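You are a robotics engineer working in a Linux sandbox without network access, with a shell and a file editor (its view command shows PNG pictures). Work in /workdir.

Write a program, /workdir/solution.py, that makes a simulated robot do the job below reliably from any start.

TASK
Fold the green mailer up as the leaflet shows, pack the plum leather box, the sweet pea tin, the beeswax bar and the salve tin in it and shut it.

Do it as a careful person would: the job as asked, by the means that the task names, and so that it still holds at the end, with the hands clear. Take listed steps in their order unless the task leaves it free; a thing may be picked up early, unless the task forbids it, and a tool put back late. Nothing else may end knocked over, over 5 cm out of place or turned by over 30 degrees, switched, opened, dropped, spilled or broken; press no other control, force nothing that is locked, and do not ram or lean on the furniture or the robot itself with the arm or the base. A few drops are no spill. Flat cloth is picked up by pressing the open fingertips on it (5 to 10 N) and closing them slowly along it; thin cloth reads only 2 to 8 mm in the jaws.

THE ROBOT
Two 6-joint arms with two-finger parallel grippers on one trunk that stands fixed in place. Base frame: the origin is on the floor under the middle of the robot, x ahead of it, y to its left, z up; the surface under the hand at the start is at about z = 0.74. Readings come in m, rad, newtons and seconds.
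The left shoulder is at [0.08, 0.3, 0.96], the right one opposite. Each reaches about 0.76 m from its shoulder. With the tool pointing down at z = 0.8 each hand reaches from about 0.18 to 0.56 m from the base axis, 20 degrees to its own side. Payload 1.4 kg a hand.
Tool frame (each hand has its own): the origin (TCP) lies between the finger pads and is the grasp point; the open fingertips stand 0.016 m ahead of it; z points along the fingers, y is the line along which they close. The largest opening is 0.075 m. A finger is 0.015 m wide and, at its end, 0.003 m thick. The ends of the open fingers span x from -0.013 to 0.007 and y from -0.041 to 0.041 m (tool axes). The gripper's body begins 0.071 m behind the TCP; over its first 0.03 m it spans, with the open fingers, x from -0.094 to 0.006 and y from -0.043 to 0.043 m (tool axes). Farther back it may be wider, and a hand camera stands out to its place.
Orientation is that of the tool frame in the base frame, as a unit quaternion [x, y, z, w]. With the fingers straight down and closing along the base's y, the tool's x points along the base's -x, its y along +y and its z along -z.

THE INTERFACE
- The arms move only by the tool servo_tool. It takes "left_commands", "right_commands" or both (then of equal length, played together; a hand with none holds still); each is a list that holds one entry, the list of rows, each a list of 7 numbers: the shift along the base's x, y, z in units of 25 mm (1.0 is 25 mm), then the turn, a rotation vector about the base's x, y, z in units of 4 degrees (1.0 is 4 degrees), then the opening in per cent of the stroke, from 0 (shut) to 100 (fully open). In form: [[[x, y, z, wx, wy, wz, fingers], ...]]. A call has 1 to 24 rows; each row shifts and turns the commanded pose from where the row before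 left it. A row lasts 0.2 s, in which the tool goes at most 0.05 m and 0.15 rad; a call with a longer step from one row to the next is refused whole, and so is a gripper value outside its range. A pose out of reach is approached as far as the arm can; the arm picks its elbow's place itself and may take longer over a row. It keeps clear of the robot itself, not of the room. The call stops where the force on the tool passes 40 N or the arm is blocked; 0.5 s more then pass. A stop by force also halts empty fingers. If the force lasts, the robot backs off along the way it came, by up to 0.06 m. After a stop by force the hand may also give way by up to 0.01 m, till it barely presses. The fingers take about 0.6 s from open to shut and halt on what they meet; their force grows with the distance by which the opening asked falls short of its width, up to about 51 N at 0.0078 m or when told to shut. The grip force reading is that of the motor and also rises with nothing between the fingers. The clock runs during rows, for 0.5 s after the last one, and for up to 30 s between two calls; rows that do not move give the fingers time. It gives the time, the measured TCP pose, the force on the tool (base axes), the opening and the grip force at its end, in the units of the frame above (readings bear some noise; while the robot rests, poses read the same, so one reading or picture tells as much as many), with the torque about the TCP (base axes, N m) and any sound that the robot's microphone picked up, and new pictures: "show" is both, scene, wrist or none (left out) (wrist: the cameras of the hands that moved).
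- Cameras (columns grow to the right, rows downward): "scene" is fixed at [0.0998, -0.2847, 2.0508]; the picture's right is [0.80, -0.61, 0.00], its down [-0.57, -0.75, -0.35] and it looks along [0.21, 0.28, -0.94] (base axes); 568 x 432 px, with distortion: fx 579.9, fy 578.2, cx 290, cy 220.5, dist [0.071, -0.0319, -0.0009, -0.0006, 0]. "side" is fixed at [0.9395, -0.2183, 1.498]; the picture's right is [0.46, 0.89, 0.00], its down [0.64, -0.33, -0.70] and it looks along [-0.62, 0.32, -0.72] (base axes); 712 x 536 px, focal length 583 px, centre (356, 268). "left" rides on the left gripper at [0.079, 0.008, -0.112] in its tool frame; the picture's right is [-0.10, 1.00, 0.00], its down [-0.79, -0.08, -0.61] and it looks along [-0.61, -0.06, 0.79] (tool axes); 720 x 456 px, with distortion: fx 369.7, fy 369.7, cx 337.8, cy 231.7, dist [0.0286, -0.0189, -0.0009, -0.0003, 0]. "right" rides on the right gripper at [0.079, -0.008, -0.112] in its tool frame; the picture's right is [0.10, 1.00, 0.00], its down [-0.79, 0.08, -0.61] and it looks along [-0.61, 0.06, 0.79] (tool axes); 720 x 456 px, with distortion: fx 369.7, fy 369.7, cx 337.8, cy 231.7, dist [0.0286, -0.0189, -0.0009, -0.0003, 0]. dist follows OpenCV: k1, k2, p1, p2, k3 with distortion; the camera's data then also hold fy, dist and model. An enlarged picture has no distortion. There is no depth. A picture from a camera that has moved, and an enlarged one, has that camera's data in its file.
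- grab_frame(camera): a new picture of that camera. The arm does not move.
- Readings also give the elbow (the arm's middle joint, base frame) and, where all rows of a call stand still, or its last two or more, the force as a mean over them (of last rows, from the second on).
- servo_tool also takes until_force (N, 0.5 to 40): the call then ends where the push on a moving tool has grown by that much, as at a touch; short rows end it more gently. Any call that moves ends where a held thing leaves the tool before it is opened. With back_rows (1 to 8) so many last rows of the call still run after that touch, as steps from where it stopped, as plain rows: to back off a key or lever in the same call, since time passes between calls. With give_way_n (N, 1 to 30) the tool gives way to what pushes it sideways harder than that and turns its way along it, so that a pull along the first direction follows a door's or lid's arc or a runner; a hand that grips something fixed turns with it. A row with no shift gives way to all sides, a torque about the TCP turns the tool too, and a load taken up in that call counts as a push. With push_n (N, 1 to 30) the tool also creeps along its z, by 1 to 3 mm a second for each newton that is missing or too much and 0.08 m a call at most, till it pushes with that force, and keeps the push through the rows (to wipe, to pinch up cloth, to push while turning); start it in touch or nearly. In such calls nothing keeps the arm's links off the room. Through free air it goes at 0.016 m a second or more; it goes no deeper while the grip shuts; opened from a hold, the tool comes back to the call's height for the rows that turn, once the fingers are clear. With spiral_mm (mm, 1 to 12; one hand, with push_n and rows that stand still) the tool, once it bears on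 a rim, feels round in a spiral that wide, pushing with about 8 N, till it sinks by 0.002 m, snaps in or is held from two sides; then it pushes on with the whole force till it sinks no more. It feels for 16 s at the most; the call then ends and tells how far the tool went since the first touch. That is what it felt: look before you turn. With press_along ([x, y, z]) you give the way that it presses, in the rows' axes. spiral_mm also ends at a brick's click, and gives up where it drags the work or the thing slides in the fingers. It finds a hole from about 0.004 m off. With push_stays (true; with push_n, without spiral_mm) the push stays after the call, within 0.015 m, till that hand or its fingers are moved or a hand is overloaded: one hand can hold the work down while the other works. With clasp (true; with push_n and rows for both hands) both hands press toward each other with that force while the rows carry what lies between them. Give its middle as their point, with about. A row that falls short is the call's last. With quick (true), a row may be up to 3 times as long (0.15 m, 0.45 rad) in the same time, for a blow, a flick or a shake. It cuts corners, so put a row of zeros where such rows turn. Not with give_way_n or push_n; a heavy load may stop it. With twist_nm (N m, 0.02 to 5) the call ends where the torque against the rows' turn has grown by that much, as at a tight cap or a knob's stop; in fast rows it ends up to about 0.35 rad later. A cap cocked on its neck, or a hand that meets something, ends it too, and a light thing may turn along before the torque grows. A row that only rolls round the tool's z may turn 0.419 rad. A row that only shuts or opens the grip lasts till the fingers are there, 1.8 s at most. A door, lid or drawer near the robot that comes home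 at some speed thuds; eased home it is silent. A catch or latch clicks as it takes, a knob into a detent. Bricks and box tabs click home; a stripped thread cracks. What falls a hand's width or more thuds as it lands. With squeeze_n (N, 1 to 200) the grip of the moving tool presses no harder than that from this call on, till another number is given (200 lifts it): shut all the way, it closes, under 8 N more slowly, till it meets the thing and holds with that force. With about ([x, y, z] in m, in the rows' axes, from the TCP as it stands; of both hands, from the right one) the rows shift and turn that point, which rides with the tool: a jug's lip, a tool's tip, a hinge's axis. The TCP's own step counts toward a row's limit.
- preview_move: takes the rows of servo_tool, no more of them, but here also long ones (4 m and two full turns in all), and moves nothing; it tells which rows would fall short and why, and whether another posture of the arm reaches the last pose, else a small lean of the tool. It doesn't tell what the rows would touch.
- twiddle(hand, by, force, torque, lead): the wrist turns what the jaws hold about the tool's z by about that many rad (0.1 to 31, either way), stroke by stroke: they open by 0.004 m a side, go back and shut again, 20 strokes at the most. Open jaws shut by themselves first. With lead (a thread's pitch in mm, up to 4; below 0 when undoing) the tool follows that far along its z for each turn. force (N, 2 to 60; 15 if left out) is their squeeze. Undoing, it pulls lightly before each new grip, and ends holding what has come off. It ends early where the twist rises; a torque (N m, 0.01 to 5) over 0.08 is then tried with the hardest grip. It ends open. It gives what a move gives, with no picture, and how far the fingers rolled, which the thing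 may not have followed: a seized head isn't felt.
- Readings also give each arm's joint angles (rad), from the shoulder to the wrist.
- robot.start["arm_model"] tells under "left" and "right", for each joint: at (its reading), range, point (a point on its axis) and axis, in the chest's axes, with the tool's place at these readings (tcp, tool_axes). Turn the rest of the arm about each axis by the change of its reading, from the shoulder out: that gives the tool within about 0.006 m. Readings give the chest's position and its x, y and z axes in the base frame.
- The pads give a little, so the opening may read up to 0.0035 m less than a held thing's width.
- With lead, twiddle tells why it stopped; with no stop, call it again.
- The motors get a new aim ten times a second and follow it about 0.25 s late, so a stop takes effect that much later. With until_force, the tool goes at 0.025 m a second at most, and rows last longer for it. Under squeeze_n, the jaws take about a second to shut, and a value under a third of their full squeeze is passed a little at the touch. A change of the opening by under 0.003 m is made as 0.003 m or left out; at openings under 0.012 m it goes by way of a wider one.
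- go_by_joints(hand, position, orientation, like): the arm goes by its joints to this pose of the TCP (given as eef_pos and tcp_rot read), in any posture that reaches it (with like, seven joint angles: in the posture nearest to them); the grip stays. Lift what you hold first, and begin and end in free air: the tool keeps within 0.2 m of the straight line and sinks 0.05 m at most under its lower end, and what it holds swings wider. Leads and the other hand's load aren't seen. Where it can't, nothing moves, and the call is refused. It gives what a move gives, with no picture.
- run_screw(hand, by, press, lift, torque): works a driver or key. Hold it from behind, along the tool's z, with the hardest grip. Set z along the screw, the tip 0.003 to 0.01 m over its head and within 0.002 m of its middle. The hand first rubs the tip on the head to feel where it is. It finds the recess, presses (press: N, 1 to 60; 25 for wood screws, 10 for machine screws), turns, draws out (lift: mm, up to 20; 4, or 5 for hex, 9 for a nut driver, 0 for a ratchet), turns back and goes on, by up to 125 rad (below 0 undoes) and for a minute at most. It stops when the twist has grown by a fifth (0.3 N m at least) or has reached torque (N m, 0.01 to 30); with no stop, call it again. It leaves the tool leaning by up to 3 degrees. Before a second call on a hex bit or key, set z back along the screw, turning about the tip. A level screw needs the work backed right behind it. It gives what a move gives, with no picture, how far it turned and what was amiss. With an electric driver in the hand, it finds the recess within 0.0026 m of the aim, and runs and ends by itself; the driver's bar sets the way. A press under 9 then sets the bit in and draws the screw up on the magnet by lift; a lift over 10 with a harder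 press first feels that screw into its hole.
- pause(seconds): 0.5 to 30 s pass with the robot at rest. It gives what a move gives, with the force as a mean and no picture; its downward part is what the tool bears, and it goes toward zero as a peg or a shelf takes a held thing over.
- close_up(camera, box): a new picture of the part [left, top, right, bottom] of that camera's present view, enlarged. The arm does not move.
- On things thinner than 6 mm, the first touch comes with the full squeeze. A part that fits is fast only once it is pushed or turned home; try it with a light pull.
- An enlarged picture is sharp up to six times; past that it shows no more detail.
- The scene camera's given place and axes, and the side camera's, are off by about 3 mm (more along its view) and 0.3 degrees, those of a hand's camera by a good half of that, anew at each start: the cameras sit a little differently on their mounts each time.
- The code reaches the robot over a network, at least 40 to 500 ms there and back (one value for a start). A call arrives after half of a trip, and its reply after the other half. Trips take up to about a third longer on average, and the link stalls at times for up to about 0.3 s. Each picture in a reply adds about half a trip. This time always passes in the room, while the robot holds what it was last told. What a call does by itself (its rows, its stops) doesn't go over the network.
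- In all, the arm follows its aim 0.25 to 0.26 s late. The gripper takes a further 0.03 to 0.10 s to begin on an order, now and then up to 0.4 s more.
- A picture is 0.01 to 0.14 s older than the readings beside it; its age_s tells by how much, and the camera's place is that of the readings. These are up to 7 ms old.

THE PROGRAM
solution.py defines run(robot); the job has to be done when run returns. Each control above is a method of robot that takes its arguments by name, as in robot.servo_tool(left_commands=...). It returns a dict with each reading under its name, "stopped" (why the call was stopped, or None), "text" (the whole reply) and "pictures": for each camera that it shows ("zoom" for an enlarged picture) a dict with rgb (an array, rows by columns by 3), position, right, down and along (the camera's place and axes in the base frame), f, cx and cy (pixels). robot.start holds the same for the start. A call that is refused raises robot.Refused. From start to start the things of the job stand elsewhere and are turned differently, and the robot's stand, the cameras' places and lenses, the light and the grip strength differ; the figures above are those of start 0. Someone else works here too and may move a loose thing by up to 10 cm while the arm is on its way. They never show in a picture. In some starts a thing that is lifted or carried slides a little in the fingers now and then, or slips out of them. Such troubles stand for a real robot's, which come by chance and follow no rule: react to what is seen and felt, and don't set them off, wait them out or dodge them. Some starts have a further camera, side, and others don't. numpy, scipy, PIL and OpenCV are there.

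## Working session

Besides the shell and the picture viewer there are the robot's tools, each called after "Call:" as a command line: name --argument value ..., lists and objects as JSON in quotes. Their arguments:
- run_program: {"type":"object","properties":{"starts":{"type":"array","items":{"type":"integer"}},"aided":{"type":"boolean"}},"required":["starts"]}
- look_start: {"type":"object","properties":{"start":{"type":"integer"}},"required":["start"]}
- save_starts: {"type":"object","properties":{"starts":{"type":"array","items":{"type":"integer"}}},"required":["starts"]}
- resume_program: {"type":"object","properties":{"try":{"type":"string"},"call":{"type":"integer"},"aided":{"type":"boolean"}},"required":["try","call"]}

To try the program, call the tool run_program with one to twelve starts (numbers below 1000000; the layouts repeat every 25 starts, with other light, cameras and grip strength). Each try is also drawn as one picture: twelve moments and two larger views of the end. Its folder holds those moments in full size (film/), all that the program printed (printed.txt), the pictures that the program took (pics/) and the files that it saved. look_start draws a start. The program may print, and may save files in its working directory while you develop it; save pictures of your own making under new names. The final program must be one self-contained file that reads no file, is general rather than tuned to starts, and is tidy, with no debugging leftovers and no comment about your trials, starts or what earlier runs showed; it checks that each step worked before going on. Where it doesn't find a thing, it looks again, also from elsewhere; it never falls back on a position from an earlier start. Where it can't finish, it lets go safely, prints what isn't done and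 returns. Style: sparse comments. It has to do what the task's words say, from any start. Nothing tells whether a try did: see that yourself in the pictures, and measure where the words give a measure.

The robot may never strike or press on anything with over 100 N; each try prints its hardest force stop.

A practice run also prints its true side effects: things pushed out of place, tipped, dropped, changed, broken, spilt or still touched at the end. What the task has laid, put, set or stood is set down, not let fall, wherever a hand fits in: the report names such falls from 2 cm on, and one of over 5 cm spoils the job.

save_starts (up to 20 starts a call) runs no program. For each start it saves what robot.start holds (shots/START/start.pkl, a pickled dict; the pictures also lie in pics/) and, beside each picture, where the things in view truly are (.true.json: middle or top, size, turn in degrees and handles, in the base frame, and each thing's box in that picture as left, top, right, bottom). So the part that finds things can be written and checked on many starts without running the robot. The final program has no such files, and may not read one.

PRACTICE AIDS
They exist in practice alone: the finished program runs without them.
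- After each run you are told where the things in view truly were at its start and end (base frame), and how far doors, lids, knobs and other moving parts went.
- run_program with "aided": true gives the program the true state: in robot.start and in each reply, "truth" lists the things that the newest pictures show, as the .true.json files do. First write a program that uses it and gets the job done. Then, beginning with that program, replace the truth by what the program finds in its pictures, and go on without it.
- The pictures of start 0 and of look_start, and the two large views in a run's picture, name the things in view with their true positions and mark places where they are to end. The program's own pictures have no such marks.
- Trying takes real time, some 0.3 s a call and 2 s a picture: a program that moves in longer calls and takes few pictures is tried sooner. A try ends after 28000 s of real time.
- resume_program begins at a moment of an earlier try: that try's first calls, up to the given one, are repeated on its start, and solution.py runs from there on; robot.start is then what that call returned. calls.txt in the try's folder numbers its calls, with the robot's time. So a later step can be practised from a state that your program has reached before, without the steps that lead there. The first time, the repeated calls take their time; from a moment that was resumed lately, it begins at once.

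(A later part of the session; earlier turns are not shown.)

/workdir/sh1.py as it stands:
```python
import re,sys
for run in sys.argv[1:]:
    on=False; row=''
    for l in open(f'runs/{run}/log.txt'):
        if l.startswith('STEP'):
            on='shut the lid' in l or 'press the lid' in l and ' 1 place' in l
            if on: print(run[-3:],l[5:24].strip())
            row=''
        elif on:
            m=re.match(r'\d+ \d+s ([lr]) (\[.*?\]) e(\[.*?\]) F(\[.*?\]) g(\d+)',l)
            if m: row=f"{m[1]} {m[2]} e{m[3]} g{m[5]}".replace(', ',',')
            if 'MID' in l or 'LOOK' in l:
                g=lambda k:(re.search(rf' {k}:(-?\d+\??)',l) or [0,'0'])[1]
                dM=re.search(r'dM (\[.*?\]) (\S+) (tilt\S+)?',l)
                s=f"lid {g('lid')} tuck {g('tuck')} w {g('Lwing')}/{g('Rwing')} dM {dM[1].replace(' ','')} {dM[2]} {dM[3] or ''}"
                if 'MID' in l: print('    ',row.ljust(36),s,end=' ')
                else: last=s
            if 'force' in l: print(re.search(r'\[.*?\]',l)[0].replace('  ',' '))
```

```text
truly, at the start (base frame, m): green mailer middle [0.419, 0.033, 0.741], turned -102.0 degrees; plum leather box middle [0.56, -0.261, 0.749], turned -110.0 degrees; green mailer inside top [0.423, 0.032, 0.743], turned -102.0 degrees; sweet pea tin middle [0.478, 0.374, 0.748], turned -166.0 degrees; beeswax bar middle [0.609, 0.247, 0.748], turned -179.0 degrees; salve tin middle [0.387, -0.279, 0.749], turned -42.0 degrees; green mailer left front ear middle [0.351, 0.186, 0.741], turned to -0.0 degrees (shut 90.0, open 0.0); green mailer right front ear middle [0.293, -0.078, 0.741], turned to -0.0 degrees (shut 90.0, open 0.0); green mailer right wall top middle [0.381, -0.143, 0.741], turned to 0.0 degrees (shut 90.0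, open 0.0); green mailer right inner wall middle [0.373, -0.179, 0.741], turned to 0.0 degrees (shut 90.0, open 0.0); green mailer right outer wall middle [0.389, -0.106, 0.741], turned to 0.0 degrees (shut 90.0, open 0.0); green mailer left outer wall middle [0.45, 0.172, 0.741], turned to 0.0 degrees (shut 90.0, open 0.0); green mailer left wall top middle [0.458, 0.208, 0.741], turned to 0.0 degrees (shut 90.0, open 0.0); green mailer front wall middle [0.321, 0.054, 0.741], turned to 0.0 degrees (shut 90.0, open 0.0); green mailer left inner wall middle [0.466, 0.244, 0.741], turned to 0.0 degrees (shut 90.0, open 0.0); green mailer right back ear middle [0.487, -0.12, 0.741], turned to 0.0 degrees (shut 90.0, open 0.0)
truly, at the end (base frame, m): green mailer middle [0.41, 0.009, 0.741], turned -93.0 degrees; plum leather box middle [0.405, -0.056, 0.752], turned -3.0 degrees; green mailer inside top [0.414, 0.008, 0.743], turned -93.0 degrees; sweet pea tin middle [0.384, 0.017, 0.751], turned 87.0 degrees; beeswax bar middle [0.41, 0.079, 0.751], turned 177.0 degrees; salve tin middle [0.431, 0.014, 0.752], turned 15.0 degrees; green mailer left wall top middle [0.415, 0.114, 0.81], turned to 86.8 degrees (shut 90.0, open 0.0); green mailer left front ear middle [0.378, 0.116, 0.775], turned to 89.6 degrees (shut 90.0, open 0.0); green mailer right wall top middle [0.405, -0.096, 0.81], turned to 89.8 degrees (shut 90.0, open 0.0); green mailer left outer wall middle [0.415, 0.117, 0.776], turned to 89.6 degrees (shut 90.0, open 0.0); green mailer left inner wall middle [0.415, 0.11, 0.776], turned to 92.6 degrees (shut 90.0, open 0.0); green mailer left lid wing middle [0.415, 0.104, 0.782], turned to 92.5 degrees (shut 90.0, open 0.0); green mailer right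 front ear middle [0.368, -0.094, 0.775], turned to 89.6 degrees (shut 90.0, open 0.0); green mailer right outer wall middle [0.404, -0.1, 0.776], turned to 89.6 degrees (shut 90.0, open 0.0); green mailer right inner wall middle [0.405, -0.093, 0.776], turned to 89.6 degrees (shut 90.0, open 0.0); green mailer left back ear middle [0.451, 0.112, 0.774], turned to 89.6 degrees (shut 90.0, open 0.0)
truly, parts that move: green mailer left front ear turns from 90 (shut) to 0 (open) degrees: -0 at the start, -0 to 167.5 on the way, 89.6 at the end; green mailer right front ear turns from 90 (shut) to 0 (open) degrees: -0 at the start, -0 to 166.1 on the way, 89.6 at the end; green mailer right wall top turns from 90 (shut) to 0 (open) degrees: 0 at the start, 0 to 95.5 on the way, 89.8 at the end; green mailer right inner wall turns from 90 (shut) to 0 (open) degrees: 0 at the start, 0 to 110.1 on the way, 89.6 at the end; green mailer right outer wall turns from 90 (shut) to 0 (open) degrees: 0 at the start, 0 to 90.3 on the way, 89.6 at the end; green mailer left outer wall turns from 90 (shut) to 0 (open) degrees: 0 at the start, 0 to 90.1 on the way, 89.6 at the end; green mailer left wall top turns from 90 (shut) to 0 (open) degrees: 0 at the start, 0 to 95.6 on the way, 86.8 at the end; green mailer front wall turns from 90 (shut) to 0 (open) degrees: 0 at the start, 0 to 90.3 on the way, 89.3 at the end

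start 319: the program ran to its end; ended at 976 s after 474 calls; force stops 0; side effects: none; picture: runs/051_start319/film.png
truly, at the start (base frame, m): green mailer middle [0.34, -0.02, 0.741], turned -85.0 degrees; plum leather box middle [0.4, -0.347, 0.749], turned 37.0 degrees; green mailer inside top [0.344, -0.02, 0.743], turned -85.0 degrees; sweet pea tin middle [0.587, 0.211, 0.748], turned 174.0 degrees; beeswax bar middle [0.227, 0.244, 0.748], turned 76.0 degrees; salve tin middle [0.285, -0.382, 0.749], turned -154.0 degrees; green mailer right wall top middle [0.357, -0.199, 0.741], turned to 0.0 degrees (shut 90.0, open 0.0); green mailer right inner wall middle [0.36, -0.236, 0.741], turned to 0.0 degrees (shut 90.0, open 0.0); green mailer right outer wall middle [0.353, -0.162, 0.741], turned to 0.0 degrees (shut 90.0, open 0.0); green mailer right front ear middle [0.254, -0.164, 0.741], turned to -0.0 degrees (shut 90.0, open 0.0); green mailer left front ear middle [0.228, 0.105, 0.741], turned to -0.0 degrees (shut 90.0, open 0.0); green mailer right back ear middle [0.451, -0.145, 0.741], turned to 0.0 degrees (shut 90.0, open 0.0); green mailer left outer wall middle [0.326, 0.122, 0.741], turned to 0.0 degrees (shut 90.0, open 0.0); green mailer left wall top middle [0.323, 0.159, 0.741], turned to 0.0 degrees (shut 90.0, open 0.0); green mailer front wall middle [0.24, -0.03, 0.741], turned to 0.0 degrees (shut 90.0, open 0.0); green mailer left inner wall middle [0.319, 0.195, 0.741], turned to 0.0 degrees (shut 90.0, open 0.0)
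truly, at the end (base frame, m): green mailer middle [0.399, -0.01, 0.741], turned -90.0 degrees; plum leather box middle [0.397, -0.074, 0.752], turned 1.0 degrees; green mailer inside top [0.403, -0.01, 0.743], turned -90.0 degrees; sweet pea tin middle [0.374, -0.001, 0.751], turned -90.0 degrees; beeswax bar middle [0.398, 0.06, 0.751], turned -1.0 degrees; green mailer right wall top middle [0.399, -0.115, 0.81], turned to 89.8 degrees (shut 90.0, open 0.0); green mailer right front ear middle [0.362, -0.115, 0.775], turned to 89.6 degrees (shut 90.0, open 0.0); green mailer left wall top middle [0.399, 0.095, 0.81], turned to 89.5 degrees (shut 90.0, open 0.0); green mailer right outer wall middle [0.399, -0.119, 0.776], turned to 89.6 degrees (shut 90.0, open 0.0); green mailer left front ear middle [0.362, 0.095, 0.775], turned to 89.6 degrees (shut 90.0, open 0.0); green mailer right inner wall middle [0.399, -0.111, 0.776], turned to 89.6 degrees (shut 90.0, open 0.0); green mailer right lid wing middle [0.399, -0.105, 0.782], turned to 94.2 degrees (shut 90.0, open 0.0); green mailer left outer wall middle [0.399, 0.098, 0.776], turned to 89.6 degrees (shut 90.0, open 0.0); green mailer left inner wall middle [0.399, 0.091, 0.776], turned to 89.9 degrees (shut 90.0, open 0.0); green mailer left lid wing middle [0.399, 0.085, 0.782], turned to 94.5 degrees (shut 90.0, open 0.0); green mailer right back ear middle [0.435, -0.115, 0.774], turned to 89.6 degrees (shut 90.0, open 0.0)
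truly, parts that move: green mailer right wall top turns from 90 (shut) to 0 (open) degrees: 0 at the start, 0 to 98.5 on the way, 89.8 at the end; green mailer right inner wall turns from 90 (shut) to 0 (open) degrees: 0 at the start, -0.1 to 103.8 on the way, 89.6 at the end; green mailer right outer wall turns from 90 (shut) to 0 (open) degrees: 0 at the start, -5.6 to 90.1 on the way, 89.6 at the end; green mailer right front ear turns from 90 (shut) to 0 (open) degrees: -0 at the start, -0 to 169.7 on the way, 89.6 at the end; green mailer left front ear turns from 90 (shut) to 0 (open) degrees: -0 at the start, -0 to 165.7 on the way, 89.6 at the end; green mailer right back ear turns from 90 (shut) to 0 (open) degrees: 0 at the start, -13.6 to 154.2 on the way, 89.6 at the end; green mailer left outer wall turns from 90 (shut) to 0 (open) degrees: 0 at the start, -0.1 to 90.3 on the way, 89.6 at the end; green mailer left wall top turns from 90 (shut) to 0 (open) degrees: 0 at the start, 0 to 98.5 on the way, 89.5 at the end
Could not pack item 1 of 4 at this try: the plum leather box has moved

start 321: the program ran to its end; ended at 602 s after 373 calls; force stops 0; side effects: none; picture: runs/051_start321/film.png
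truly, at the start (base frame, m): green mailer middle [0.363, -0.022, 0.741], turned -92.0 degrees; plum leather box middle [0.32, -0.372, 0.749], turned -61.0 degrees; green mailer inside top [0.367, -0.022, 0.743], turned -92.0 degrees; sweet pea tin middle [0.674, 0.209, 0.748], turned -10.0 degrees; beeswax bar middle [0.3, 0.339, 0.748], turned -36.0 degrees; salve tin middle [0.444, -0.362, 0.749], turned -3.0 degrees; green mailer left front ear middle [0.268, 0.116, 0.741], turned to -0.0 degrees (shut 90.0, open 0.0); green mailer left outer wall middle [0.367, 0.12, 0.741], turned to 0.0 degrees (shut 90.0, open 0.0); green mailer left wall top middle [0.368, 0.158, 0.741], turned to 0.0 degrees (shut 90.0, open 0.0); green mailer left inner wall middle [0.369, 0.195, 0.741], turned to 0.0 degrees (shut 90.0, open 0.0); green mailer front wall middle [0.263, -0.019, 0.741], turned to 0.0 degrees (shut 90.0, open 0.0); green mailer left back ear middle [0.466, 0.11, 0.741], turned to 0.0 degrees (shut 90.0, open 0.0); green mailer right front ear middle [0.26, -0.154, 0.741], turned to -0.0 degrees (shut 90.0, open 0.0); green mailer right wall top middle [0.358, -0.202, 0.741], turned to 0.0 degrees (shut 90.0, open 0.0); green mailer right outer wall middle [0.359, -0.164, 0.741], turned to 0.0 degrees (shut 90.0, open 0.0); green mailer right inner wall middle [0.357, -0.239, 0.741], turned to 0.0 degrees (shut 90.0, open 0.0)
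truly, at the end (base frame, m): green mailer middle [0.4, -0.014, 0.741], turned -87.0 degrees; plum leather box middle [0.32, -0.372, 0.749], turned -61.0 degrees; green mailer inside top [0.404, -0.014, 0.743], turned -87.0 degrees; sweet pea tin middle [0.674, 0.209, 0.748], turned -10.0 degrees; beeswax bar middle [0.3, 0.339, 0.748], turned -36.0 degrees; salve tin middle [0.444, -0.362, 0.749], turned -3.0 degrees; green mailer right inner wall middle [0.408, -0.182, 0.791], turned to 1.2 degrees (shut 90.0, open 0.0); green mailer right wall top middle [0.408, -0.189, 0.755], turned to 91.4 degrees (shut 90.0, open 0.0); green mailer right lid wing middle [0.471, -0.133, 0.876], turned to 0.2 degrees (shut 90.0, open 0.0); green mailer left lid wing middle [0.459, 0.112, 0.876], turned to 1.2 degrees (shut 90.0, open 0.0); green mailer right front ear middle [0.368, -0.123, 0.775], turned to 85.4 degrees (shut 90.0, open 0.0); green mailer left wall top middle [0.395, 0.091, 0.809], turned to 90.9 degrees (shut 90.0, open 0.0); green mailer right outer wall middle [0.407, -0.156, 0.746], turned to 8.1 degrees (shut 90.0, open 0.0); green mailer left front ear middle [0.358, 0.089, 0.775], turned to 89.6 degrees (shut 90.0, open 0.0); green mailer left outer wall middle [0.395, 0.094, 0.776], turned to 89.6 degrees (shut 90.0, open 0.0); green mailer left inner wall middle [0.395, 0.087, 0.776], turned to 88.5 degrees (shut 90.0, open 0.0)
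truly, parts that move: green mailer left front ear turns from 90 (shut) to 0 (open) degrees: -0 at the start, -0 to 166.5 on the way, 89.6 at the end; green mailer left outer wall turns from 90 (shut) to 0 (open) degrees: 0 at the start, -0.1 to 90.4 on the way, 89.6 at the end; green mailer left wall top turns from 90 (shut) to 0 (open) degrees: 0 at the start, 0 to 96.3 on the way, 90.9 at the end; green mailer left inner wall turns from 90 (shut) to 0 (open) degrees: 0 at the start, -0.1 to 104.5 on the way, 88.5 at the end; green mailer front wall turns from 90 (shut) to 0 (open) degrees: 0 at the start, 0 to 89.1 on the way, 88.9 at the end; green mailer left back ear turns from 90 (shut) to 0 (open) degrees: 0 at the start, -11.2 to 163.8 on the way, 89.6 at the end; green mailer right front ear turns from 90 (shut) to 0 (open) degrees: -0 at the start, -0 to 164.1 on the way, 85.4 at the end; green mailer right wall top turns from 90 (shut) to 0 (open) degrees: 0 at the start, -0.2 to 155.7 on the way, 91.4 at the end

start 324: the program ran to its end; ended at 618 s after 321 calls; force stops 0; side effects: none; picture: runs/051_start324/film.png
truly, at the start (base frame, m): green mailer middle [0.36, 0.037, 0.741], turned -112.0 degrees; plum leather box middle [0.354, -0.353, 0.749], turned -155.0 degrees; green mailer inside top [0.363, 0.035, 0.743], turned -112.0 degrees; sweet pea tin middle [0.386, 0.342, 0.748], turned 12.0 degrees; beeswax bar middle [0.537, 0.3, 0.748], turned 77.0 degrees; salve tin middle [0.424, -0.266, 0.749], turned -22.0 degrees; green mailer right wall top middle [0.293, -0.131, 0.741], turned to 0.0 degrees (shut 90.0, open 0.0); green mailer right outer wall middle [0.307, -0.096, 0.741], turned to 0.0 degrees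 (shut 90.0, open 0.0); green mailer right inner wall middle [0.279, -0.165, 0.741], turned to 0.0 degrees (shut 90.0, open 0.0); green mailer right back ear middle [0.402, -0.126, 0.741], turned to 0.0 degrees (shut 90.0, open 0.0); green mailer right front ear middle [0.217, -0.052, 0.741], turned to -0.0 degrees (shut 90.0, open 0.0); green mailer left front ear middle [0.318, 0.199, 0.741], turned to -0.0 degrees (shut 90.0, open 0.0); green mailer front wall middle [0.267, 0.074, 0.741], turned to 0.0 degrees (shut 90.0, open 0.0); green mailer left outer wall middle [0.413, 0.169, 0.741], turned to 0.0 degrees (shut 90.0, open 0.0); green mailer left wall top middle [0.426, 0.204, 0.741], turned to 0.0 degrees (shut 90.0, open 0.0); green mailer right lid wing middle [0.501, -0.152, 0.741], turned to 0.0 degrees (shut 90.0, open 0.0)
truly, at the end (base frame, m): green mailer middle [0.383, 0.021, 0.741], turned -98.0 degrees; plum leather box middle [0.354, -0.353, 0.749], turned -155.0 degrees; green mailer inside top [0.387, 0.021, 0.743], turned -98.0 degrees; sweet pea tin middle [0.386, 0.342, 0.748], turned 12.0 degrees; beeswax bar middle [0.537, 0.3, 0.748], turned 77.0 degrees; salve tin middle [0.424, -0.266, 0.749], turned -22.0 degrees; green mailer right inner wall middle [0.358, -0.15, 0.786], turned to 1.4 degrees (shut 90.0, open 0.0); green mailer left front ear middle [0.338, 0.138, 0.786], turned to 82.1 degrees (shut 90.0, open 0.0); green mailer left inner wall middle [0.415, 0.236, 0.744], turned to 1.0 degrees (shut 90.0, open 0.0); green mailer left wall top middle [0.41, 0.199, 0.742], turned to 0.9 degrees (shut 90.0, open 0.0); green mailer right wall top middle [0.357, -0.153, 0.749], turned to 89.8 degrees (shut 90.0, open 0.0); green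 mailer left outer wall middle [0.404, 0.162, 0.742], turned to 0.7 degrees (shut 90.0, open 0.0); green mailer right lid wing middle [0.469, -0.115, 0.87], turned to 0.0 degrees (shut 90.0, open 0.0); green mailer left back ear middle [0.449, 0.129, 0.781], turned to 67.5 degrees (shut 90.0, open 0.0); green mailer right outer wall middle [0.362, -0.119, 0.744], turned to 3.5 degrees (shut 90.0, open 0.0); green mailer left lid wing middle [0.505, 0.127, 0.87], turned to 1.2 degrees (shut 90.0, open 0.0)
truly, parts that move: green mailer right wall top turns from 90 (shut) to 0 (open) degrees: 0 at the start, 0 to 154.7 on the way, 89.8 at the end; green mailer right outer wall turns from 90 (shut) to 0 (open) degrees: 0 at the start, -3.3 to 8.1 on the way, 3.5 at the end; green mailer right inner wall turns from 90 (shut) to 0 (open) degrees: 0 at the start, -1.3 to 11.4 on the way, 1.4 at the end; green mailer right back ear turns from 90 (shut) to 0 (open) degrees: 0 at the start, -10.7 to 168.7 on the way, 88.8 at the end; green mailer right front ear turns from 90 (shut) to 0 (open) degrees: -0 at the start, -0 to 162.8 on the way, 87.1 at the end; green mailer left front ear turns from 90 (shut) to 0 (open) degrees: -0 at the start, -0 to 166.6 on the way, 82.1 at the end; green mailer front wall turns from 90 (shut) to 0 (open) degrees: 0 at the start, 0 to 89.7 on the way, 89.7 at the end; green mailer left outer wall turns from 90 (shut) to 0 (open) degrees: 0 at the start, -7.4 to 1.3 on the way, 0.7 at the end
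```

```bash
cd /workdir; for s in 302 303 306 307 309 312 314 316 318 319 321 324; do echo "== $s $(grep -E '^RESULT' runs/051_start$s/log.txt) | $(grep -E '^STEP' runs/051_start$s/log.txt | sed -E 's/^STEP [0-9]+ //; s/ place.*//' | grep -vE ' 1$' | tr '\n' ';')"; grep -E "LOOK|MID" runs/051_start$s/log.txt | tail -1 | sed -E 's/ ?[LR](be|fe|inner|outer|top):[-0-9?()]+//g' | cut -c1-150; done; python3 sh1.py 051_start302 051_start303 051_start306 051_start307 051_start314 051_start316 051_start318 051_start319 | cut -c1-220
```

```text
== 302 RESULT None | fold the back wall 2;
   MID 465 776s dM [-3.8, -2.4] -0.6  Lwing:94 Rwing:93 back:91? front:89? lid:91?(93) tuck:89?(92)
== 303 RESULT None | fold the back wall 2;fold the left back ear 2;pack item 2 of 4 2;find the salve tin 2;pack item 2 of 4 3;find the salve tin 3;pack item 2 of 4 4;pack item 4 of 4 2;
   MID 593 874s dM [-3.0, -2.5] 0.3  Lwing:92 Rwing:90 back:91?(89) front:89? lid:91?(93) tuck:89?(92)
== 306 RESULT None | fold the back wall 2;fold the right wing 2;
   MID 458 773s dM [0.0, -2.2] 0.1  Lwing:89 Rwing:89 back:91?(89) front:89? lid:91?(93) tuck:89?(92)
== 307 RESULT None | start the back wall 2;fold the back wall 2;lift the left side 2;pack item 3 of 4 2;pack item 3 of 4 3;pack item 4 of 4 2;
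   MID 536 885s dM [-1.7, 0.6] 0.1  Lwing:90 Rwing:89(88) back:91?(89) front:89? lid:91?(93) tuck:89?(92)
== 309 RESULT fold the right side | fold the back wall 2;stand the front wall up 2;brace the walls 2;fold the right side 2;fold the right side 3;fold the right side 4;fold the right side 5;fold the right side 6;
   MID 400 620s dM [-0.1, 6.3] -0.5  Lwing:1 Rwing:-1 back:91 front:88?(84) lid:-1
== 312 RESULT brace the walls | start the back wall 2;fold the right back ear 2;brace the walls 2;shift the mailer 2;brace the walls 3;shift the mailer 3;brace the walls 4;shift the mailer 4;brace the walls 5;shift the mailer 5;brace the walls 6;shift the mailer 6;
   MID 259 430s dM [18.7, -5.4] -2.4  Lwing:1 Rwing:53 back:72 front:50(86)
== 314 RESULT None | fold the back wall 2;fold the right back ear 2;pack item 3 of 4 2;pack item 4 of 4 2;
   MID 556 858s dM [1.4, 1.9] 0.4  Lwing:89 Rwing:90 back:91?(89) front:89? lid:91?(93) tuck:89?(92)
== 316 RESULT None | 
   MID 475 841s dM [-1.0, -1.8] -0.1  Lwing:90(88) Rwing:90 back:91?(89) front:89? lid:91?(93) tuck:89?(92)
== 318 RESULT None | lift the right side 2;
   MID 458 795s dM [5.0, -0.9] -0.2  Lwing:92 Rwing:94? back:91?(89) front:89? lid:91?(93) tuck:89?(83)
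== 319 RESULT None | pack item 1 of 4 2;pack item 3 of 4 2;pack item 4 of 4 2;
   MID 474 961s dM [-0.7, -1.0] 0.2  Lwing:94 Rwing:94 back:91?(89) front:89? lid:91?(93) tuck:89?(92)
== 321 RESULT fold the right side | lift the right side 2;fold the right side 2;fold the right side 3;lift the right side 3;fold the right side 4;fold the right side 5;fold the right side 6;
   MID 373 602s dM [0.6, -3.3] -1.4  Lwing:1 back:90 front:89?
== 324 RESULT fold the right side | fold the right side 2;fold the right side 3;fold the right side 4;fold the right side 5;fold the right side 6;
   MID 321 618s dM [-1.3, -4.3] 0.1  Lwing:1 back:73(92) front:90?
302 27 shut the lid 1 p
     l [-26,-28,139] e[2,-2,-1] g56       lid 43 tuck 88 w 94?/93 dM [-3.0,-3.4] -0.1  [ 2. -0.2 -3.3]
     l [-17,-27,136] e[6,-2,1] g50        lid 42 tuck 108 w 94?/93 dM [-1.0,-4.4] -0.1  [ 4. -0.8 -4.8]
     l [-10,-28,131] e[12,-3,1] g44       lid 40 tuck 124 w 94?/93 dM [-1.0,-4.4] -0.1  [ 3.3 -0.1 -3.1]
     l [-15,-30,120] e[23,-7,9] g44       lid 44 tuck 129 w 94?/93 dM [-1.0,-4.4] -0.1  [ 0.7 0.2 -3.7]
     l [-30,-30,98] e[23,-10,14] g46      lid 60 tuck 124 w 94?/93 dM [-3.0,-3.4] -0.1  [-0.  0.5 -4. ]
     l [-38,-26,80] e[0,0,-4] g52         lid 76 tuck 100 w 94?/93 dM [-2.0,-3.4] -0.1  [ 1.9 -0.7 -5.7]
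     l [-40,-27,72] e[5,-1,-5] g64        lid 85 tuck 94 w 94?/93 dM [-2.0,-3.4] -0.1  [-0.6 -0.5 -5.2]
     l [-46,-27,68] e[4,-1,-4] g70        lid 91 tuck 89 w 94?/93 dM [-3.0,-3.4] -0.1  [-0.6 -0.5 -8.7]
303 36 shut the lid 1 p
     r [-28,23,138] e[-1,-2,-3] g58       lid 44 tuck 86 w 92/90? dM [-2.1,-2.7] -0.2  [1.5 0. 0.1]
     r [-19,22,136] e[3,-3,0] g50         lid 43 tuck 107 w 92/90? dM [-0.1,-2.7] -0.2  [ 3.3 0.5 -2.3]
     r [-13,23,134] e[7,-6,3] g44         lid 42 tuck 124 w 92/90? dM [-0.1,-2.7] -0.2  [ 3.8 1. -3.4]
     r [-15,27,119] e[18,-4,8] g44        lid 44 tuck 131 w 92/90? dM [-0.1,-2.7] -0.2  [ 1.7 1.1 -4.2]
     r [-26,28,101] e[23,-2,16] g46       lid 56 tuck 128 w 92/90? dM [-1.1,-2.7] -0.2  [ 0.2 1. -4.9]
     r [-35,26,84] e[1,0,-1] g50          lid 73 tuck 109 w 92/90? dM [-0.1,-1.7] 0.8  [ 0.5 0.1 -3.8]
     r [-42,25,73] e[3,0,-4] g63          lid 84 tuck 95 w 92/90? dM [-0.1,-1.7] 0.8  [-1.5 -0.2 -1.4]
     r [-44,25,67] e[6,-1,-6] g70         lid 91 tuck 89 w 92/90? dM [-0.1,-1.7] 0.8  [-1.4 0.1 -4.6]
303 37 press the lid ho
     r [-33,-26,68] e[-1,-1,-3] g30       lid 91 tuck 89 w 92/90 dM [-2.4,-2.1] 0.3  306 28 shut the lid 1 p
     l [-8,-41,155] e[18,0,12] g57        lid 25 tuck 104 w 82/89 dM [-0.7,-3.2] -0.2  [-0.1 -0.9 -4.5]
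     l [0,-41,146] e[21,0,8] g49          lid 24 tuck 123 w 83/89 dM [-1.7,-3.2] -0.2  [ 1.3 -0.4 -3.1]
     l [1,-42,139] e[34,-2,13] g44        lid 25 tuck 133 w 83/89 dM [-1.7,-3.2] -0.2  [-0.9 0.4 -1.9]
     l [-14,-42,124] e[32,-2,21] g45      lid 38 tuck 132 w 83?/89 dM [-1.7,-3.2] -0.2  [-0.3 -0.7 -4.8]
     l [-30,-42,90] e[23,-3,16] g46       lid 63 tuck 126 w 83?/89 dM [-0.7,-3.2] -0.2  [ 0.1 -0. -4.4]
     l [-36,-37,84] e[1,3,-2] g50         lid 72 tuck 109 w 83?/89 dM [-1.7,-2.2] -0.2  [ 0.6 -0.5 -3.6]
     l [-42,-38,74] e[3,3,-5] g63         lid 83 tuck 96 w 83?/89 dM [-0.7,-2.2] -0.2  [-1.6 0.7 -0.6]
     l [-45,-38,67] e[5,3,-7] g70         lid 91 tuck 89 w 83?/89 dM [-0.7,-2.2] -0.2  [-1.4 0.4 -3.8]
307 32 shut the lid 1 p
     r [-27,25,140] e[0,0,-1] g56         lid 42 tuck 89 w 90/88? dM [-2.0,1.3] 0.4  [ 1.5 -0. -1.3]
     r [-18,24,136] e[5,-2,1] g50         lid 42 tuck 109 w 90/88? dM [-1.0,1.3] 0.4  [ 3.1 0.3 -2.6]
     r [-13,24,135] e[8,-3,4] g44         lid 42 tuck 121 w 90/88? dM [-0.0,1.2] 0.4  [ 3.8 0.6 -3.8]
     r [-19,27,118] e[15,-1,9] g45        lid 47 tuck 127 w 90/88? dM [-0.0,1.2] 0.4  [ 2.5 0.6 -5. ]
     r [-29,29,98] e[18,1,15] g46         lid 59 tuck 125 w 90/88? dM [-0.0,1.2] 0.4  [ 2.1 0.7 -5.9]
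     r [-40,25,80] e[-3,-1,-4] g51        lid 77 tuck 100 w 90/88? dM [-0.0,1.2] 0.4  [ 0.7 -0.3 -3.3]
     r [-43,26,71] e[2,0,-7] g63          lid 86 tuck 94 w 90/88? dM [-0.0,1.2] 0.4  [-1.8 -0.5 -0.6]
     r [-46,25,66] e[4,-1,-6] g70         lid 91 tuck 89 w 90/88? dM [-0.0,1.2] 0.4  [-1.8 -0.2 -2.7]
314 30 shut the lid 1 p
     l [-30,-24,136] e[-1,2,-4] g56       lid 45 tuck 82 w 89?/90 dM [1.3,1.5] -0.5  [ 1.8 0.1 -0.4]
     l [-22,-24,134] e[1,2,-1] g50        lid 44 tuck 103 w 89?/90 dM [2.3,1.5] -0.5  [ 3.6 -0.2 -2.2]
     l [-14,-23,132] e[5,4,0] g44         lid 44 tuck 120 w 89?/90 dM [2.3,1.5] -0.5  [ 3.9 -0.4 -2.5]
     l [-15,-27,118] e[17,2,6] g44        lid 45 tuck 129 w 89?/90 dM [2.3,1.5] -0.5  [ 1.7 -0.6 -3.4]
     l [-26,-28,98] e[22,0,12] g48        lid 57 tuck 126 w 89?/90 dM [3.3,0.5] -0.5  [-0.5 -0.3 -3.7]
     l [-37,-26,80] e[0,0,-4] g50         lid 75 tuck 105 w 89?/90 dM [2.3,0.5] -0.5  [ 0.6 0.1 -3.9]
     l [-43,-26,71] e[3,0,-6] g63         lid 85 tuck 95 w 89?/90 dM [2.3,0.5] -0.5  [-1.3 0.2 -2.4]
     l [-46,-26,65] e[4,0,-6] g70         lid 91 tuck 89 w 89?/90 dM [2.3,0.5] -0.5  [-1.7 0.1 -3.7]
316 28 shut the lid 1 p
     l [-28,-24,139] e[0,2,-2] g57        lid 43 tuck 85 w 90?/90 dM [0.1,-2.9] 0.2  [ 1.7 0. -0.9]
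     l [-18,-23,137] e[5,3,2] g52         lid 43 tuck 105 w 90/90 dM [2.1,-2.9] 0.2  [ 3.5 -0.6 -3.2]
     l [-13,-24,134] e[8,4,4] g44         lid 43 tuck 122 w 90?/90 dM [2.1,-2.9] 0.2  [ 3.8 -0.8 -3.5]
     l [-17,-27,117] e[18,3,9] g44        lid 46 tuck 129 w 90?/90 dM [2.1,-2.9] 0.2  [ 1.4 -0.7 -3.7]
     l [-27,-28,98] e[23,2,15] g46        lid 58 tuck 126 w 90?/90 dM [2.1,-2.9] 0.2  [-0.7 -0.4 -3.3]
     l [-37,-24,82] e[0,2,-2] g51         lid 74 tuck 102 w 90?/90 dM [2.0,-3.9] 0.2  [ 0.6 -0. -3. ]
     l [-43,-24,74] e[3,1,-4] g63         lid 83 tuck 96 w 90?/90 dM [2.0,-3.9] 0.2  [-1.4 0.1 -1.8]
     l [-46,-24,66] e[4,2,-5] g70         lid 91 tuck 89 w 90?/90 dM [2.0,-3.9] 0.2  [-1.1 -0.2 -4.9]
318 27 shut the lid 1 p
     l [-24,-24,141] e[3,2,-1] g57        lid 43 tuck 87 w 93?/94 dM [4.9,-1.5] -0.5  [ 1.9 -0.3 -2.7]
     l [-15,-23,139] e[6,3,3] g51         lid 41 tuck 108 w 93/94 dM [4.9,-1.5] -0.5  [ 3.8 -0.6 -3.1]
     l [-5,-26,133] e[16,2,3] g43         lid 36 tuck 128 w 92/94 dM [5.9,-1.5] -0.5  [ 2.3 -0.5 -1.9]
     l [-12,-28,119] e[28,0,9] g43        lid 42 tuck 132 w 92?/94 dM [5.9,-1.5] -0.5  [-2.5 0.3 0.7]
     l [-27,-29,100] e[26,-3,16] g48      lid 56 tuck 126 w 92?/94 dM [3.9,-2.5] -0.5  [-2.  0.1 -1.8]
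     l [-35,-24,84] e[1,1,-1] g51         lid 73 tuck 104 w 92?/94 dM [5.9,-2.5] -0.5  [ 0.6 -0.2 -2.4]
     l [-40,-25,74] e[5,1,-4] g62         lid 83 tuck 96 w 92?/94 dM [5.9,-2.5] -0.5  [-1.  0. -1.8]
     l [-44,-24,66] e[6,1,-7] g70         lid 91 tuck 89 w 92?/94 dM [5.9,-2.5] -0.5  [-1.1 -0.2 -5.4]
319 29 shut the lid 1 p
     l [-24,-25,142] e[3,1,1] g57         lid 41 tuck 89 w 95/94 dM [0.5,-1.3] -0.3  [ 1.6 0. -2.1]
     l [-15,-24,137] e[7,2,2] g51         lid 40 tuck 113 w 95/94 dM [1.5,-1.3] -0.3  [ 3. -0.2 -2. ]
     l [-7,-25,131] e[16,3,1] g44         lid 35 tuck 128 w 95/94 dM [1.5,-1.3] -0.3  [ 2. -0.2 -1.2]
     l [-14,-28,120] e[27,1,8] g44        lid 41 tuck 132 w 95?/94 dM [1.5,-1.3] -0.3  [-2.  0.5 -0.4]
     l [-29,-28,99] e[24,-1,14] g48       lid 56 tuck 126 w 95?/94 dM [0.5,-1.3] -0.3  [-1.6 0.3 -2.7]
     l [-40,-24,79] e[-3,2,-5] g51        lid 77 tuck 101 w 95?/94 dM [1.5,-1.3] -0.3  [ 0.3 0.5 -1. ]
     l [-42,-24,71] e[4,2,-6] g62         lid 85 tuck 94 w 95?/94 dM [1.5,-1.3] -0.3  [-1.4 0.3 -0.8]
     l [-44,-24,66] e[6,2,-6] g69         lid 91 tuck 89 w 95?/94 dM [1.5,-1.3] -0.3  [-1.5 0.1 -3.4]
```

```bash
cd /workdir; for s in 309 321 324; do echo == $s; awk '/^STEP.*lift the right side 1/{f=1} /^STEP.*fold the right side 3/{f=0} f' runs/051_start$s/log.txt | grep -v CHECK | sed -E 's/ ?L(be|fe|inner|outer|top|wing):[-0-9?()]+//g; s/ ?(lid|tuck):[-0-9?()]+//g' | cut -c1-170 | head -70; done
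```

```text
== 309
STEP 18 lift the right side 1 place [ 0.39  -0.009  2.253] left side
   across right 0 4.0 (((-0.016), 0), -1, (0, 24, 4.0))
259 413s r [-45, -230, 62] e[-29, -1, 24] F[-5, 1, 0] g60  
260 414s r [-18, -231, 34] e[-2, -1, -4] F[-4, 0, 1] g60  
   LOOK [113, 102] 261 414s dM [0.9, -1.1] -0.1  Rbe:75? Rfe:86? Router:1 back:88 front:87?
262 416s r [-18, -231, 8] e[-2, -2, -4] F[-2, 0, 2] g60  
263 417s r [-17, -229, 10] e[-1, 0, -1] F[0, 2, -2] g60  
264 418s r [-15, -229, 3] e[1, 0, 0] F[2, 2, 7] g60  
265 419s r [-15, -218, 2] e[1, 0, -1] F[-4, -6, 2] g61  
   miss [ 0.7  0.3 -0.6]
266 424s r [-16, -107, 120] e[0, 9, -1] F[-4, -3, 0] g60  
   MID 267 424s dM [0.9, -1.1] -0.1  Rbe:76 Rfe:86 Router:1 back:88 front:87?
      force right [-0.4 -0.5  1.2] ff [-0.   1.7 -0.5]
268 426s r [-16, -127, 148] e[-1, 3, -2] F[0, 1, -3] g60  
   LOOK [542, 488] 272 426s dM [1.6, -1.6] -0.3  Rbe:76? Rfe:86 Rinner:0?(10) Router:1?(2) Rtop:0?(12) back:88 front:87
STEP 19 fold the right side 1 place [ 0.39  -0.009  2.321] left side
   across right 0 2.1 (((0.027), (0.7656249999999998)), -1, (32, 39, 1.340277777777778))
273 432s r [31, -281, 37] e[-1, 0, -3] F[-1, 1, 2] g52  
   LOOK [86, 78] 274 432s dM [1.7, -1.4] -0.4  Rbe:76? Rfe:86? Rinner:-1(8) Router:1?(2) Rtop:22(12) back:88(86) front:87
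275 434s r [31, -281, 10] e[-1, 1, -3] F[0, 1, 4] g52  
276 436s r [31, -281, 8] e[-1, 0, 2] F[-4, 0, 13] g52  
277 437s r [32, -280, 8] e[0, -9, 3] F[-2, -5, 8] g53  
   miss [ 0.3 -9.3  2.7]
278 442s r [5, -124, 35] e[-21, -9, -22] F[0, -1, 2] g54  
   MID 279 442s dM [1.7, -1.4] -0.4  Rbe:76 Rfe:86 Rinner:-1(8) Router:2 Rtop:30(12) back:88(86) front:87
      force right [-1.7 -1.1  2.9] ff [-0.  -0.  -4.6]
280 444s r [16, -119, 13] e[-11, -5, -10] F[-1, -1, 3] g19  
   MID 281 444s dM [1.7, -1.4] -0.4  Rbe:76 Rfe:76(86) Rinner:-1(8) Router:2 Rtop:30(12) back:88?(86) front:87?
      force right [-1.8 -0.5  3. ] ff [ 0.   0.  -1.1]
   MID 282 444s dM [1.7, -1.4] -0.4  Rbe:76 Rfe:76(86) Rinner:-1(80) Router:2(90) Rtop:30(90) back:88?(86) front:87?
      force right [-1.8 -0.5  3. ] ff [ 0.   0.  -1.1]
283 447s r [19, -107, 8] e[-8, 6, -3] F[-4, -1, 18] g3  
   MID 284 447s dM [1.6, -2.4] -0.4  Rbe:87(76) Rfe:87 Rinner:-1(80) Router:2(90) Rtop:30(90) back:88?(86) front:87?
285 449s r [18, -111, 11] e[-9, 3, -12] F[0, 2, -8] g3  
286 450s r [17, -111, 12] e[-10, 3, -12] F[1, 2, -8] g2  
287 453s r [28, -110, 122] e[0, 1, -1] F[-1, -1, -2] g70  
   LOOK [400, 345] 291 453s dM [1.5, -1.7] -0.1  Rbe:84 Rfe:87 Rinner:-1(37) Router:2(5) Rtop:30(-7) back:91 front:87?(84)
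STEP 20 fold the right side 2 place [ 0.39  -0.011  2.083] left side
   across right 2 2.1 (((0.027), (0.7656249999999998)), -1, (32, 39, 1.340277777777778))
292 463s r [30, -270, 57] e[0, 0, -2] F[-3, 0, 2] g52  
   LOOK [94, 82] 293 463s dM [1.7, -1.7] -0.1  Rbe:84? Rfe:87? Rinner:-1(35) Router:2?(5) Rtop:30(-8) back:91(89) front:88(84)
294 465s r [30, -270, 30] e[-1, 0, -2] F[-1, -1, 3] g52  
295 466s r [30, -270, 21] e[-1, 0, -3] F[0, -1, 2] g52  
296 471s r [19, -118, 43] e[-8, -13, -12] F[0, -3, 3] g53  
   MID 297 471s dM [1.7, -0.7] -0.1  Rbe:84 Rfe:87 Rinner:10(35) Router:7(5) Rtop:127(-8) back:91(89) front:88(84)
      force right [-2.2  0.4 -0.1] ff [-0.  -0.  -4.6]
298 474s r [21, -112, 27] e[-6, -7, 6] F[-8, -2, 19] g20  
   MID 299 474s dM [2.7, -0.7] -0.1  Rbe:91(84) Rfe:91(86) Rinner:5(35) Router:-0(5) Rtop:152(-8) back:91?(89) front:88?(84)
      force right [  7.5   2.6 -11.4] ff [ 0.   0.  -1.1]
   MID 300 474s dM [2.7, -0.7] -0.1  Rbe:91(84) Rfe:91(86) Rinner:5(80) Router:-0(90) Rtop:152(90) back:91?(89) front:88?(84)
      force right [  7.5   2.6 -11.4] ff [ 0.   0.  -1.1]
301 477s r [33, -106, 24] e[5, -1, 12] F[-10, -1, 27] g22  
   MID 302 477s dM [2.7, -0.7] 0.9  Rbe:96(84) Rfe:96(86) Rinner:5(80) Router:-0(90) Rtop:156(90) back:91?(89) front:88?(84)
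303 479s r [33, -106, 26] e[6, -1, 5] F[-1, 0, 0] g18  
304 481s r [38, -101, 34] e[10, 3, 12] F[-2, 0, 3] g2  
305 484s r [28, -102, 119] e[1, -1, -2] F[0, 1, -2] g70  
   LOOK [453, 332] 309 484s dM [1.9, -1.7] 0.1  Rbe:84 Rfe:87 Rinner:2(44) Router:-2(22) Rtop:154(45) back:91?(89) front:88?(83)
== 321
STEP 14 lift the right side 1 place [ 0.396 -0.014  2.626] left side
   across right 1 4.0 (((-0.016), 0), -1, (0, 24, 4.0))
217 344s r [-48, -225, 66] e[-32, 4, 28] F[-5, 0, 0] g60  
218 346s r [-18, -231, 38] e[-2, -1, -1] F[-3, 0, 1] g60  
   LOOK [118, 109] 219 346s dM [0.4, -4.0] 0.5  Rbe:73? Rfe:85? Router:1 back:88 front:88?
220 348s r [-18, -230, 11] e[-2, -1, 0] F[-1, -1, 2] g60  
221 349s r [-19, -230, 2] e[-3, -1, -1] F[0, 1, 5] g60  
222 350s r [-19, -223, 2] e[-2, -4, -1] F[-2, -6, 5] g60  
   miss [-2.5 -4.4 -0.8]
223 355s r [-20, -114, 121] e[-1, 7, 1] F[-3, -3, 0] g60  
   MID 224 355s dM [0.4, -4.0] 0.5  Rbe:73 Rfe:85 Router:1 back:88 front:88?
      force right [ 0.1  0.2 -0.1] ff [ 0.   1.7 -0.5]
225 357s r [-19, -134, 152] e[-1, 1, 2] F[2, 1, -2] g60  
   LOOK [589, 534] 229 357s dM [0.5, -5.0] 0.3  Rbe:73? Rfe:85 Rinner:-0?(9) Router:1? Rtop:0?(10) back:88 front:89
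   spot plum leather box left 0.0 [89, 88, 0, 61]
   spot plum leather box right 0.06 [83, 108, 0, 21]
   spot plum leather box scene 0.29 [-2, 6, 0, 0]
   spot plum leather box side 0.75 [-1, 7, 0, 0]
   spot salve tin left 0.0 [-35, 78, 0, 3]
   spot salve tin right -0.06 [-4, 15, 0, 3]
   spot salve tin scene 0.73 [-2, 5, 0, 3]
STEP 15 lift the right side 2 place [ 0.396 -0.014  2.661] left side
   across right 0 7.1 (((-0.016), 0), -1, (0, 32, 7.111111111111111))
234 364s r [-17, -226, 45] e[-1, -1, -1] F[-5, 1, 1] g60  
   LOOK [127, 117] 235 364s dM [0.2, -4.8] 0.6  Rbe:73? Rfe:85 Rinner:-2(8) Rtop:21(10) back:88 front:89
236 366s r [-17, -226, 19] e[-1, -1, 0] F[1, 1, 3] g60  
237 367s r [-18, -226, 11] e[-2, -1, 0] F[1, 1, 3] g60  
238 372s r [-16, -109, 118] e[0, 7, 0] F[-3, -3, 0] g60  
   MID 239 372s dM [0.2, -3.8] 0.6  Rbe:74 Rfe:85 Rinner:-2(8) Rtop:21(10) back:87 front:89?
      force right [-0.4  0.2  0.7] ff [ 0.   1.7 -0.5]
240 373s r [-16, -130, 149] e[0, 0, 1] F[-2, 0, -3] g60  
   LOOK [603, 537] 244 373s dM [0.4, -4.8] 0.3  Rbe:74? Rfe:85 Rinner:-2?(12) Router:-0?(3) Rtop:21?(17) back:87 front:89
STEP 16 fold the right side 1 place [ 0.396 -0.013  2.653] left side
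   across right 0 2.1 (((0.027), (0.7656249999999998)), -1, (32, 39, 1.340277777777778))
245 379s r [30, -277, 49] e[-2, -1, -2] F[-1, 1, 3] g52  
   LOOK [96, 90] 246 379s dM [1.4, -5.0] 0.5  Rbe:74? Rfe:85? Rinner:-1(11) Router:-0?(3) Rtop:32(18) back:87 front:89
247 380s r [30, -277, 22] e[-2, -1, -2] F[1, 0, 4] g52  
248 382s r [30, -278, 16] e[-2, -1, 0] F[0, 1, 4] g52  
249 387s r [4, -115, 36] e[-22, -10, -18] F[1, -1, 3] g54  
   MID 250 387s dM [1.4, -5.0] 0.5  Rbe:74 Rfe:85 Rinner:-1(11) Router:2 Rtop:35(18) back:87 front:89
      force right [ 1.6  0.6 -2.4] ff [-0.   0.  -4.6]
251 389s r [14, -112, 12] e[-13, -8, -9] F[-2, -1, 3] g19  
   MID 252 389s dM [1.4, -5.0] 0.5  Rbe:76(74) Rfe:85 Rinner:-1(11) Router:2 Rtop:35(18) back:87? front:89?
      force right [-0.1  0.1  1.4] ff [ 0.   0.  -1.1]
   MID 253 389s dM [1.4, -5.0] 0.5  Rbe:76(74) Rfe:85 Rinner:-1(80) Router:2(90) Rtop:35(90) back:87? front:89?
      force right [-0.1  0.1  1.4] ff [ 0.   0.  -1.1]
254 392s r [17, -105, 7] e[-9, 0, -4] F[-5, 0, 16] g3  
   MID 255 392s dM [1.4, -5.0] 0.5  Rbe:89(74) Rfe:88(86) Rinner:-1(80) Router:2(90) Rtop:35(90) back:87? front:89?
256 394s r [17, -108, 12] e[-10, -3, -9] F[0, 1, -7] g3  
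257 396s r [17, -108, 12] e[-9, -3, -9] F[0, 2, -6] g2  
258 398s r [26, -108, 122] e[-1, 0, 1] F[0, 0, -3] g70  
   LOOK [429, 302] 262 398s dM [1.5, -4.8] 0.5  Rbe:84(81) Rfe:86 Rinner:-1(43) Router:2(-14) Rtop:35(25) back:91 front:89?
STEP 17 fold the right side 2 place [ 0.395 -0.013  2.468] left side
   across right 1 2.1 (((0.027), (0.7656249999999998)), -1, (32, 39, 1.340277777777778))
263 414s r [29, -258, 46] e[0, 0, 0] F[-4, 0, 2] g52  
   LOOK [109, 65] 264 414s dM [2.2, -5.2] 0.6  Rbe:84? Rfe:86? Rinner:-1(45) Router:2?(-15) Rtop:35(27) back:91 front:89
265 416s r [30, -259, 21] e[0, -1, 1] F[1, -1, 3] g52  
266 417s r [29, -259, 12] e[0, -1, 0] F[-1, -2, 4] g52  
267 423s r [7, -117, 37] e[-19, -12, -18] F[-1, -1, 2] g53  
268 424s r [7, -117, 37] e[-19, -11, -18] F[0, -2, 2] g53  
   MID 269 424s dM [3.2, -5.2] 0.6  Rbe:84 Rfe:86 Rinner:-1(45) Router:2(-15) Rtop:26 back:91 front:89?
      force right [-0.5 -0.3  0.1] ff [ 0.   0.  -4.6]
270 426s r [14, -112, 12] e[-12, -8, -8] F[-2, 0, 3] g20  
   MID 271 426s dM [3.2, -5.2] 0.6  Rbe:84 Rfe:86 Rinner:-1(45) Router:2(-15) Rtop:26 back:91? front:89?
      force right [-0.5  0.   2. ] ff [ 0.   0.  -1.1]
   MID 272 426s dM [3.2, -5.2] 0.6  Rbe:84 Rfe:86 Rinner:-1(80) Router:2(90) Rtop:26(90) back:91? front:89?
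      force right [-0.5  0.   2. ] ff [ 0.   0.  -1.1]
273 429s r [20, -104, 8] e[-6, 1, -3] F[-1, 1, 11] g3  
   MID 274 429s dM [3.2, -5.2] 0.6  Rbe:89(83) Rfe:88(86) Rinner:-1(80) Router:2(90) Rtop:26(90) back:91? front:89?
275 431s r [19, -107, 13] e[-7, -3, -8] F[1, 1, -7] g3  
== 324
STEP 12 lift the right side 1 place [ 0.388  0.027 -7.247] left ears
   across right 1 4.0 (((-0.016), 0), -1, (0, 24, 4.0))
195 370s r [-18, -231, 38] e[-2, -2, 0] F[1, -1, -3] g60  
   LOOK [118, 108] 196 370s dM [-0.8, -2.1] 0.2  Rbe:91? Rfe:77? Rtop:1 back:88 front:88
197 372s r [-17, -230, 10] e[-1, -1, -1] F[-1, 1, 2] g60  
198 374s r [-20, -232, 4] e[-4, -2, 1] F[0, 0, 8] g60  
199 376s r [-19, -223, 4] e[-3, -4, 0] F[-5, -7, 3] g61  
   miss [-2.9 -4.2  0.5]
200 381s r [-18, -118, 123] e[1, 3, 1] F[-3, -4, 0] g60  
   MID 201 381s dM [-1.8, -2.3] 0.2 tilt1 Rbe:91 Rfe:77 Rtop:1 back:89 front:87
      force right [ 0.2  1.5 -0.6] ff [-0.   1.7 -0.5]
202 383s r [-20, -136, 152] e[-1, -1, 1] F[-1, 0, -3] g60  
   LOOK [679, 505] 206 383s dM [-0.9, -3.1] 0.1  Rbe:91? Rfe:77 Rinner:0?(5) Router:0?(10) Rtop:1?(4) back:89 front:88
STEP 13 fold the right side 1 place [ 0.388  0.027 -7.143] left ears
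   across right 0 20.4 (((0.034), (3.062500000000001)), -1, (32, 42, 0.6944444444444445))
207 393s r [37, -284, 44] e[-2, -2, -1] F[0, 1, 3] g52  
   LOOK [91, 61] 208 393s dM [-0.7, -3.4] 0.3  Rbe:91? Rfe:77? Rinner:-1(7) Router:0?(11) Rtop:27(5) back:89(87) front:88
209 396s r [37, -283, 16] e[-2, -1, -1] F[0, -1, 2] g52  
210 397s r [38, -283, 9] e[-1, -1, 0] F[-1, -1, 5] g52  
211 403s r [18, -120, 36] e[-16, -15, -18] F[-1, -2, 1] g53  
   MID 212 403s dM [-0.7, -3.4] 0.3 tilt1 Rbe:91 Rfe:78 Rinner:-0(7) Router:5(11) Rtop:41(5) back:89(87) front:88
      force right [-1.1 -0.9  1.9] ff [ 0.  -0.  -4.6]
213 406s r [26, -113, 14] e[-8, -8, -7] F[-1, -1, 2] g20  
   MID 214 406s dM [-0.7, -3.4] 0.3  Rbe:83(91) Rfe:78 Rinner:-0(7) Router:5(11) Rtop:40(5) back:89(87) front:88?
      force right [-0.2  0.1  0.7] ff [ 0.   0.  -1.1]
   MID 215 406s dM [-0.7, -3.4] 0.3  Rbe:83(91) Rfe:78 Rinner:-0(80) Router:5(90) Rtop:40(90) back:89(87) front:88?
      force right [-0.2  0.1  0.7] ff [ 0.   0.  -1.1]
216 410s r [29, -106, 11] e[-5, -1, -3] F[-2, 1, 12] g3  
   MID 217 410s dM [-0.7, -3.4] 0.3  Rbe:88(91) Rfe:87(77) Rinner:-0(80) Router:5(90) Rtop:40(90) back:92(87) front:88?
218 412s r [27, -108, 14] e[-7, -4, -7] F[0, 0, -4] g3  
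219 414s r [28, -109, 14] e[-6, -4, -7] F[-1, 0, -5] g2  
220 417s r [33, -109, 120] e[-1, -1, -1] F[-1, 0, -3] g70  
   LOOK [587, 424] 224 417s dM [-0.4, -3.4] 0.3  Rbe:89 Rfe:87(78) Rinner:-0(43) Router:5(-5) Rtop:40(10) back:92 front:90
STEP 14 fold the right side 2 place [ 0.388  0.027 -7.266] left ears
   across right 0 24.3 (((0.034), (3.062500000000001)), -1, (32, 45, 2.1736111111111107))
225 430s r [34, -266, 52] e[-3, -1, 0] F[-3, 0, 2] g52  
   LOOK [67, 42] 226 430s dM [-0.5, -2.5] 0.2  Rbe:89? Rfe:87?(78) Rinner:-0(43) Router:5?(-4) Rtop:40(10) back:92(90) front:90
227 433s r [35, -266, 24] e[-2, -1, -1] F[0, 0, 3] g52  
228 434s r [35, -266, 17] e[-1, 0, 0] F[0, 0, 3] g52  
229 441s r [23, -125, 38] e[-10, -19, -16] F[-2, -4, 3] g53  
230 442s r [23, -125, 39] e[-10, -19, -16] F[-2, -5, 2] g53  
   MID 231 442s dM [-0.5, -2.5] 0.2  Rbe:89 Rfe:87(78) Rinner:9(43) Router:4(-4) Rtop:126(10) back:92(90) front:90
      force right [-0.1  1.5 -2.3] ff [ 0.   0.  -4.6]
232 444s r [37, -109, 25] e[2, -4, 4] F[-2, -2, 6] g19  
   MID 233 444s dM [-0.5, -2.5] 0.2  Rbe:97(89) Rfe:97(78) Rinner:8(43) Router:-0(-4) Rtop:155(10) back:92?(90) front:90?
      force right [ 1.2  1.2 -5. ] ff [ 0.   0.  -1.1]
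   MID 234 444s dM [-0.5, -2.5] 0.2  Rbe:97(89) Rfe:97(78) Rinner:8(80) Router:-0(90) Rtop:155(90) back:92?(90) front:90?
      force right [ 1.2  1.2 -5. ] ff [ 0.   0.  -1.1]
235 449s r [44, -100, 30] e[9, 4, 11] F[-3, 1, 16] g4  
   MID 236 449s dM [-0.4, -3.5] 0.2  Rbe:97(89) Rfe:97(78) Rinner:11(80) Router:-0(90) Rtop:152(90) back:92?(90) front:90?
237 451s r [42, -103, 31] e[8, 2, 9] F[1, 1, -2] g3  
238 453s r [42, -104, 32] e[8, 1, 11] F[0, 2, 0] g2  
239 456s r [34, -107, 120] e[0, -3, -1] F[0, 0, -2] g70  
   LOOK [623, 444] 243 456s dM [-0.5, -3.0] 0.0  Rbe:91(89) Rfe:87(80) Rinner:2(46) Router:-3(11) Rtop:152(47) back:92 front:90?
```

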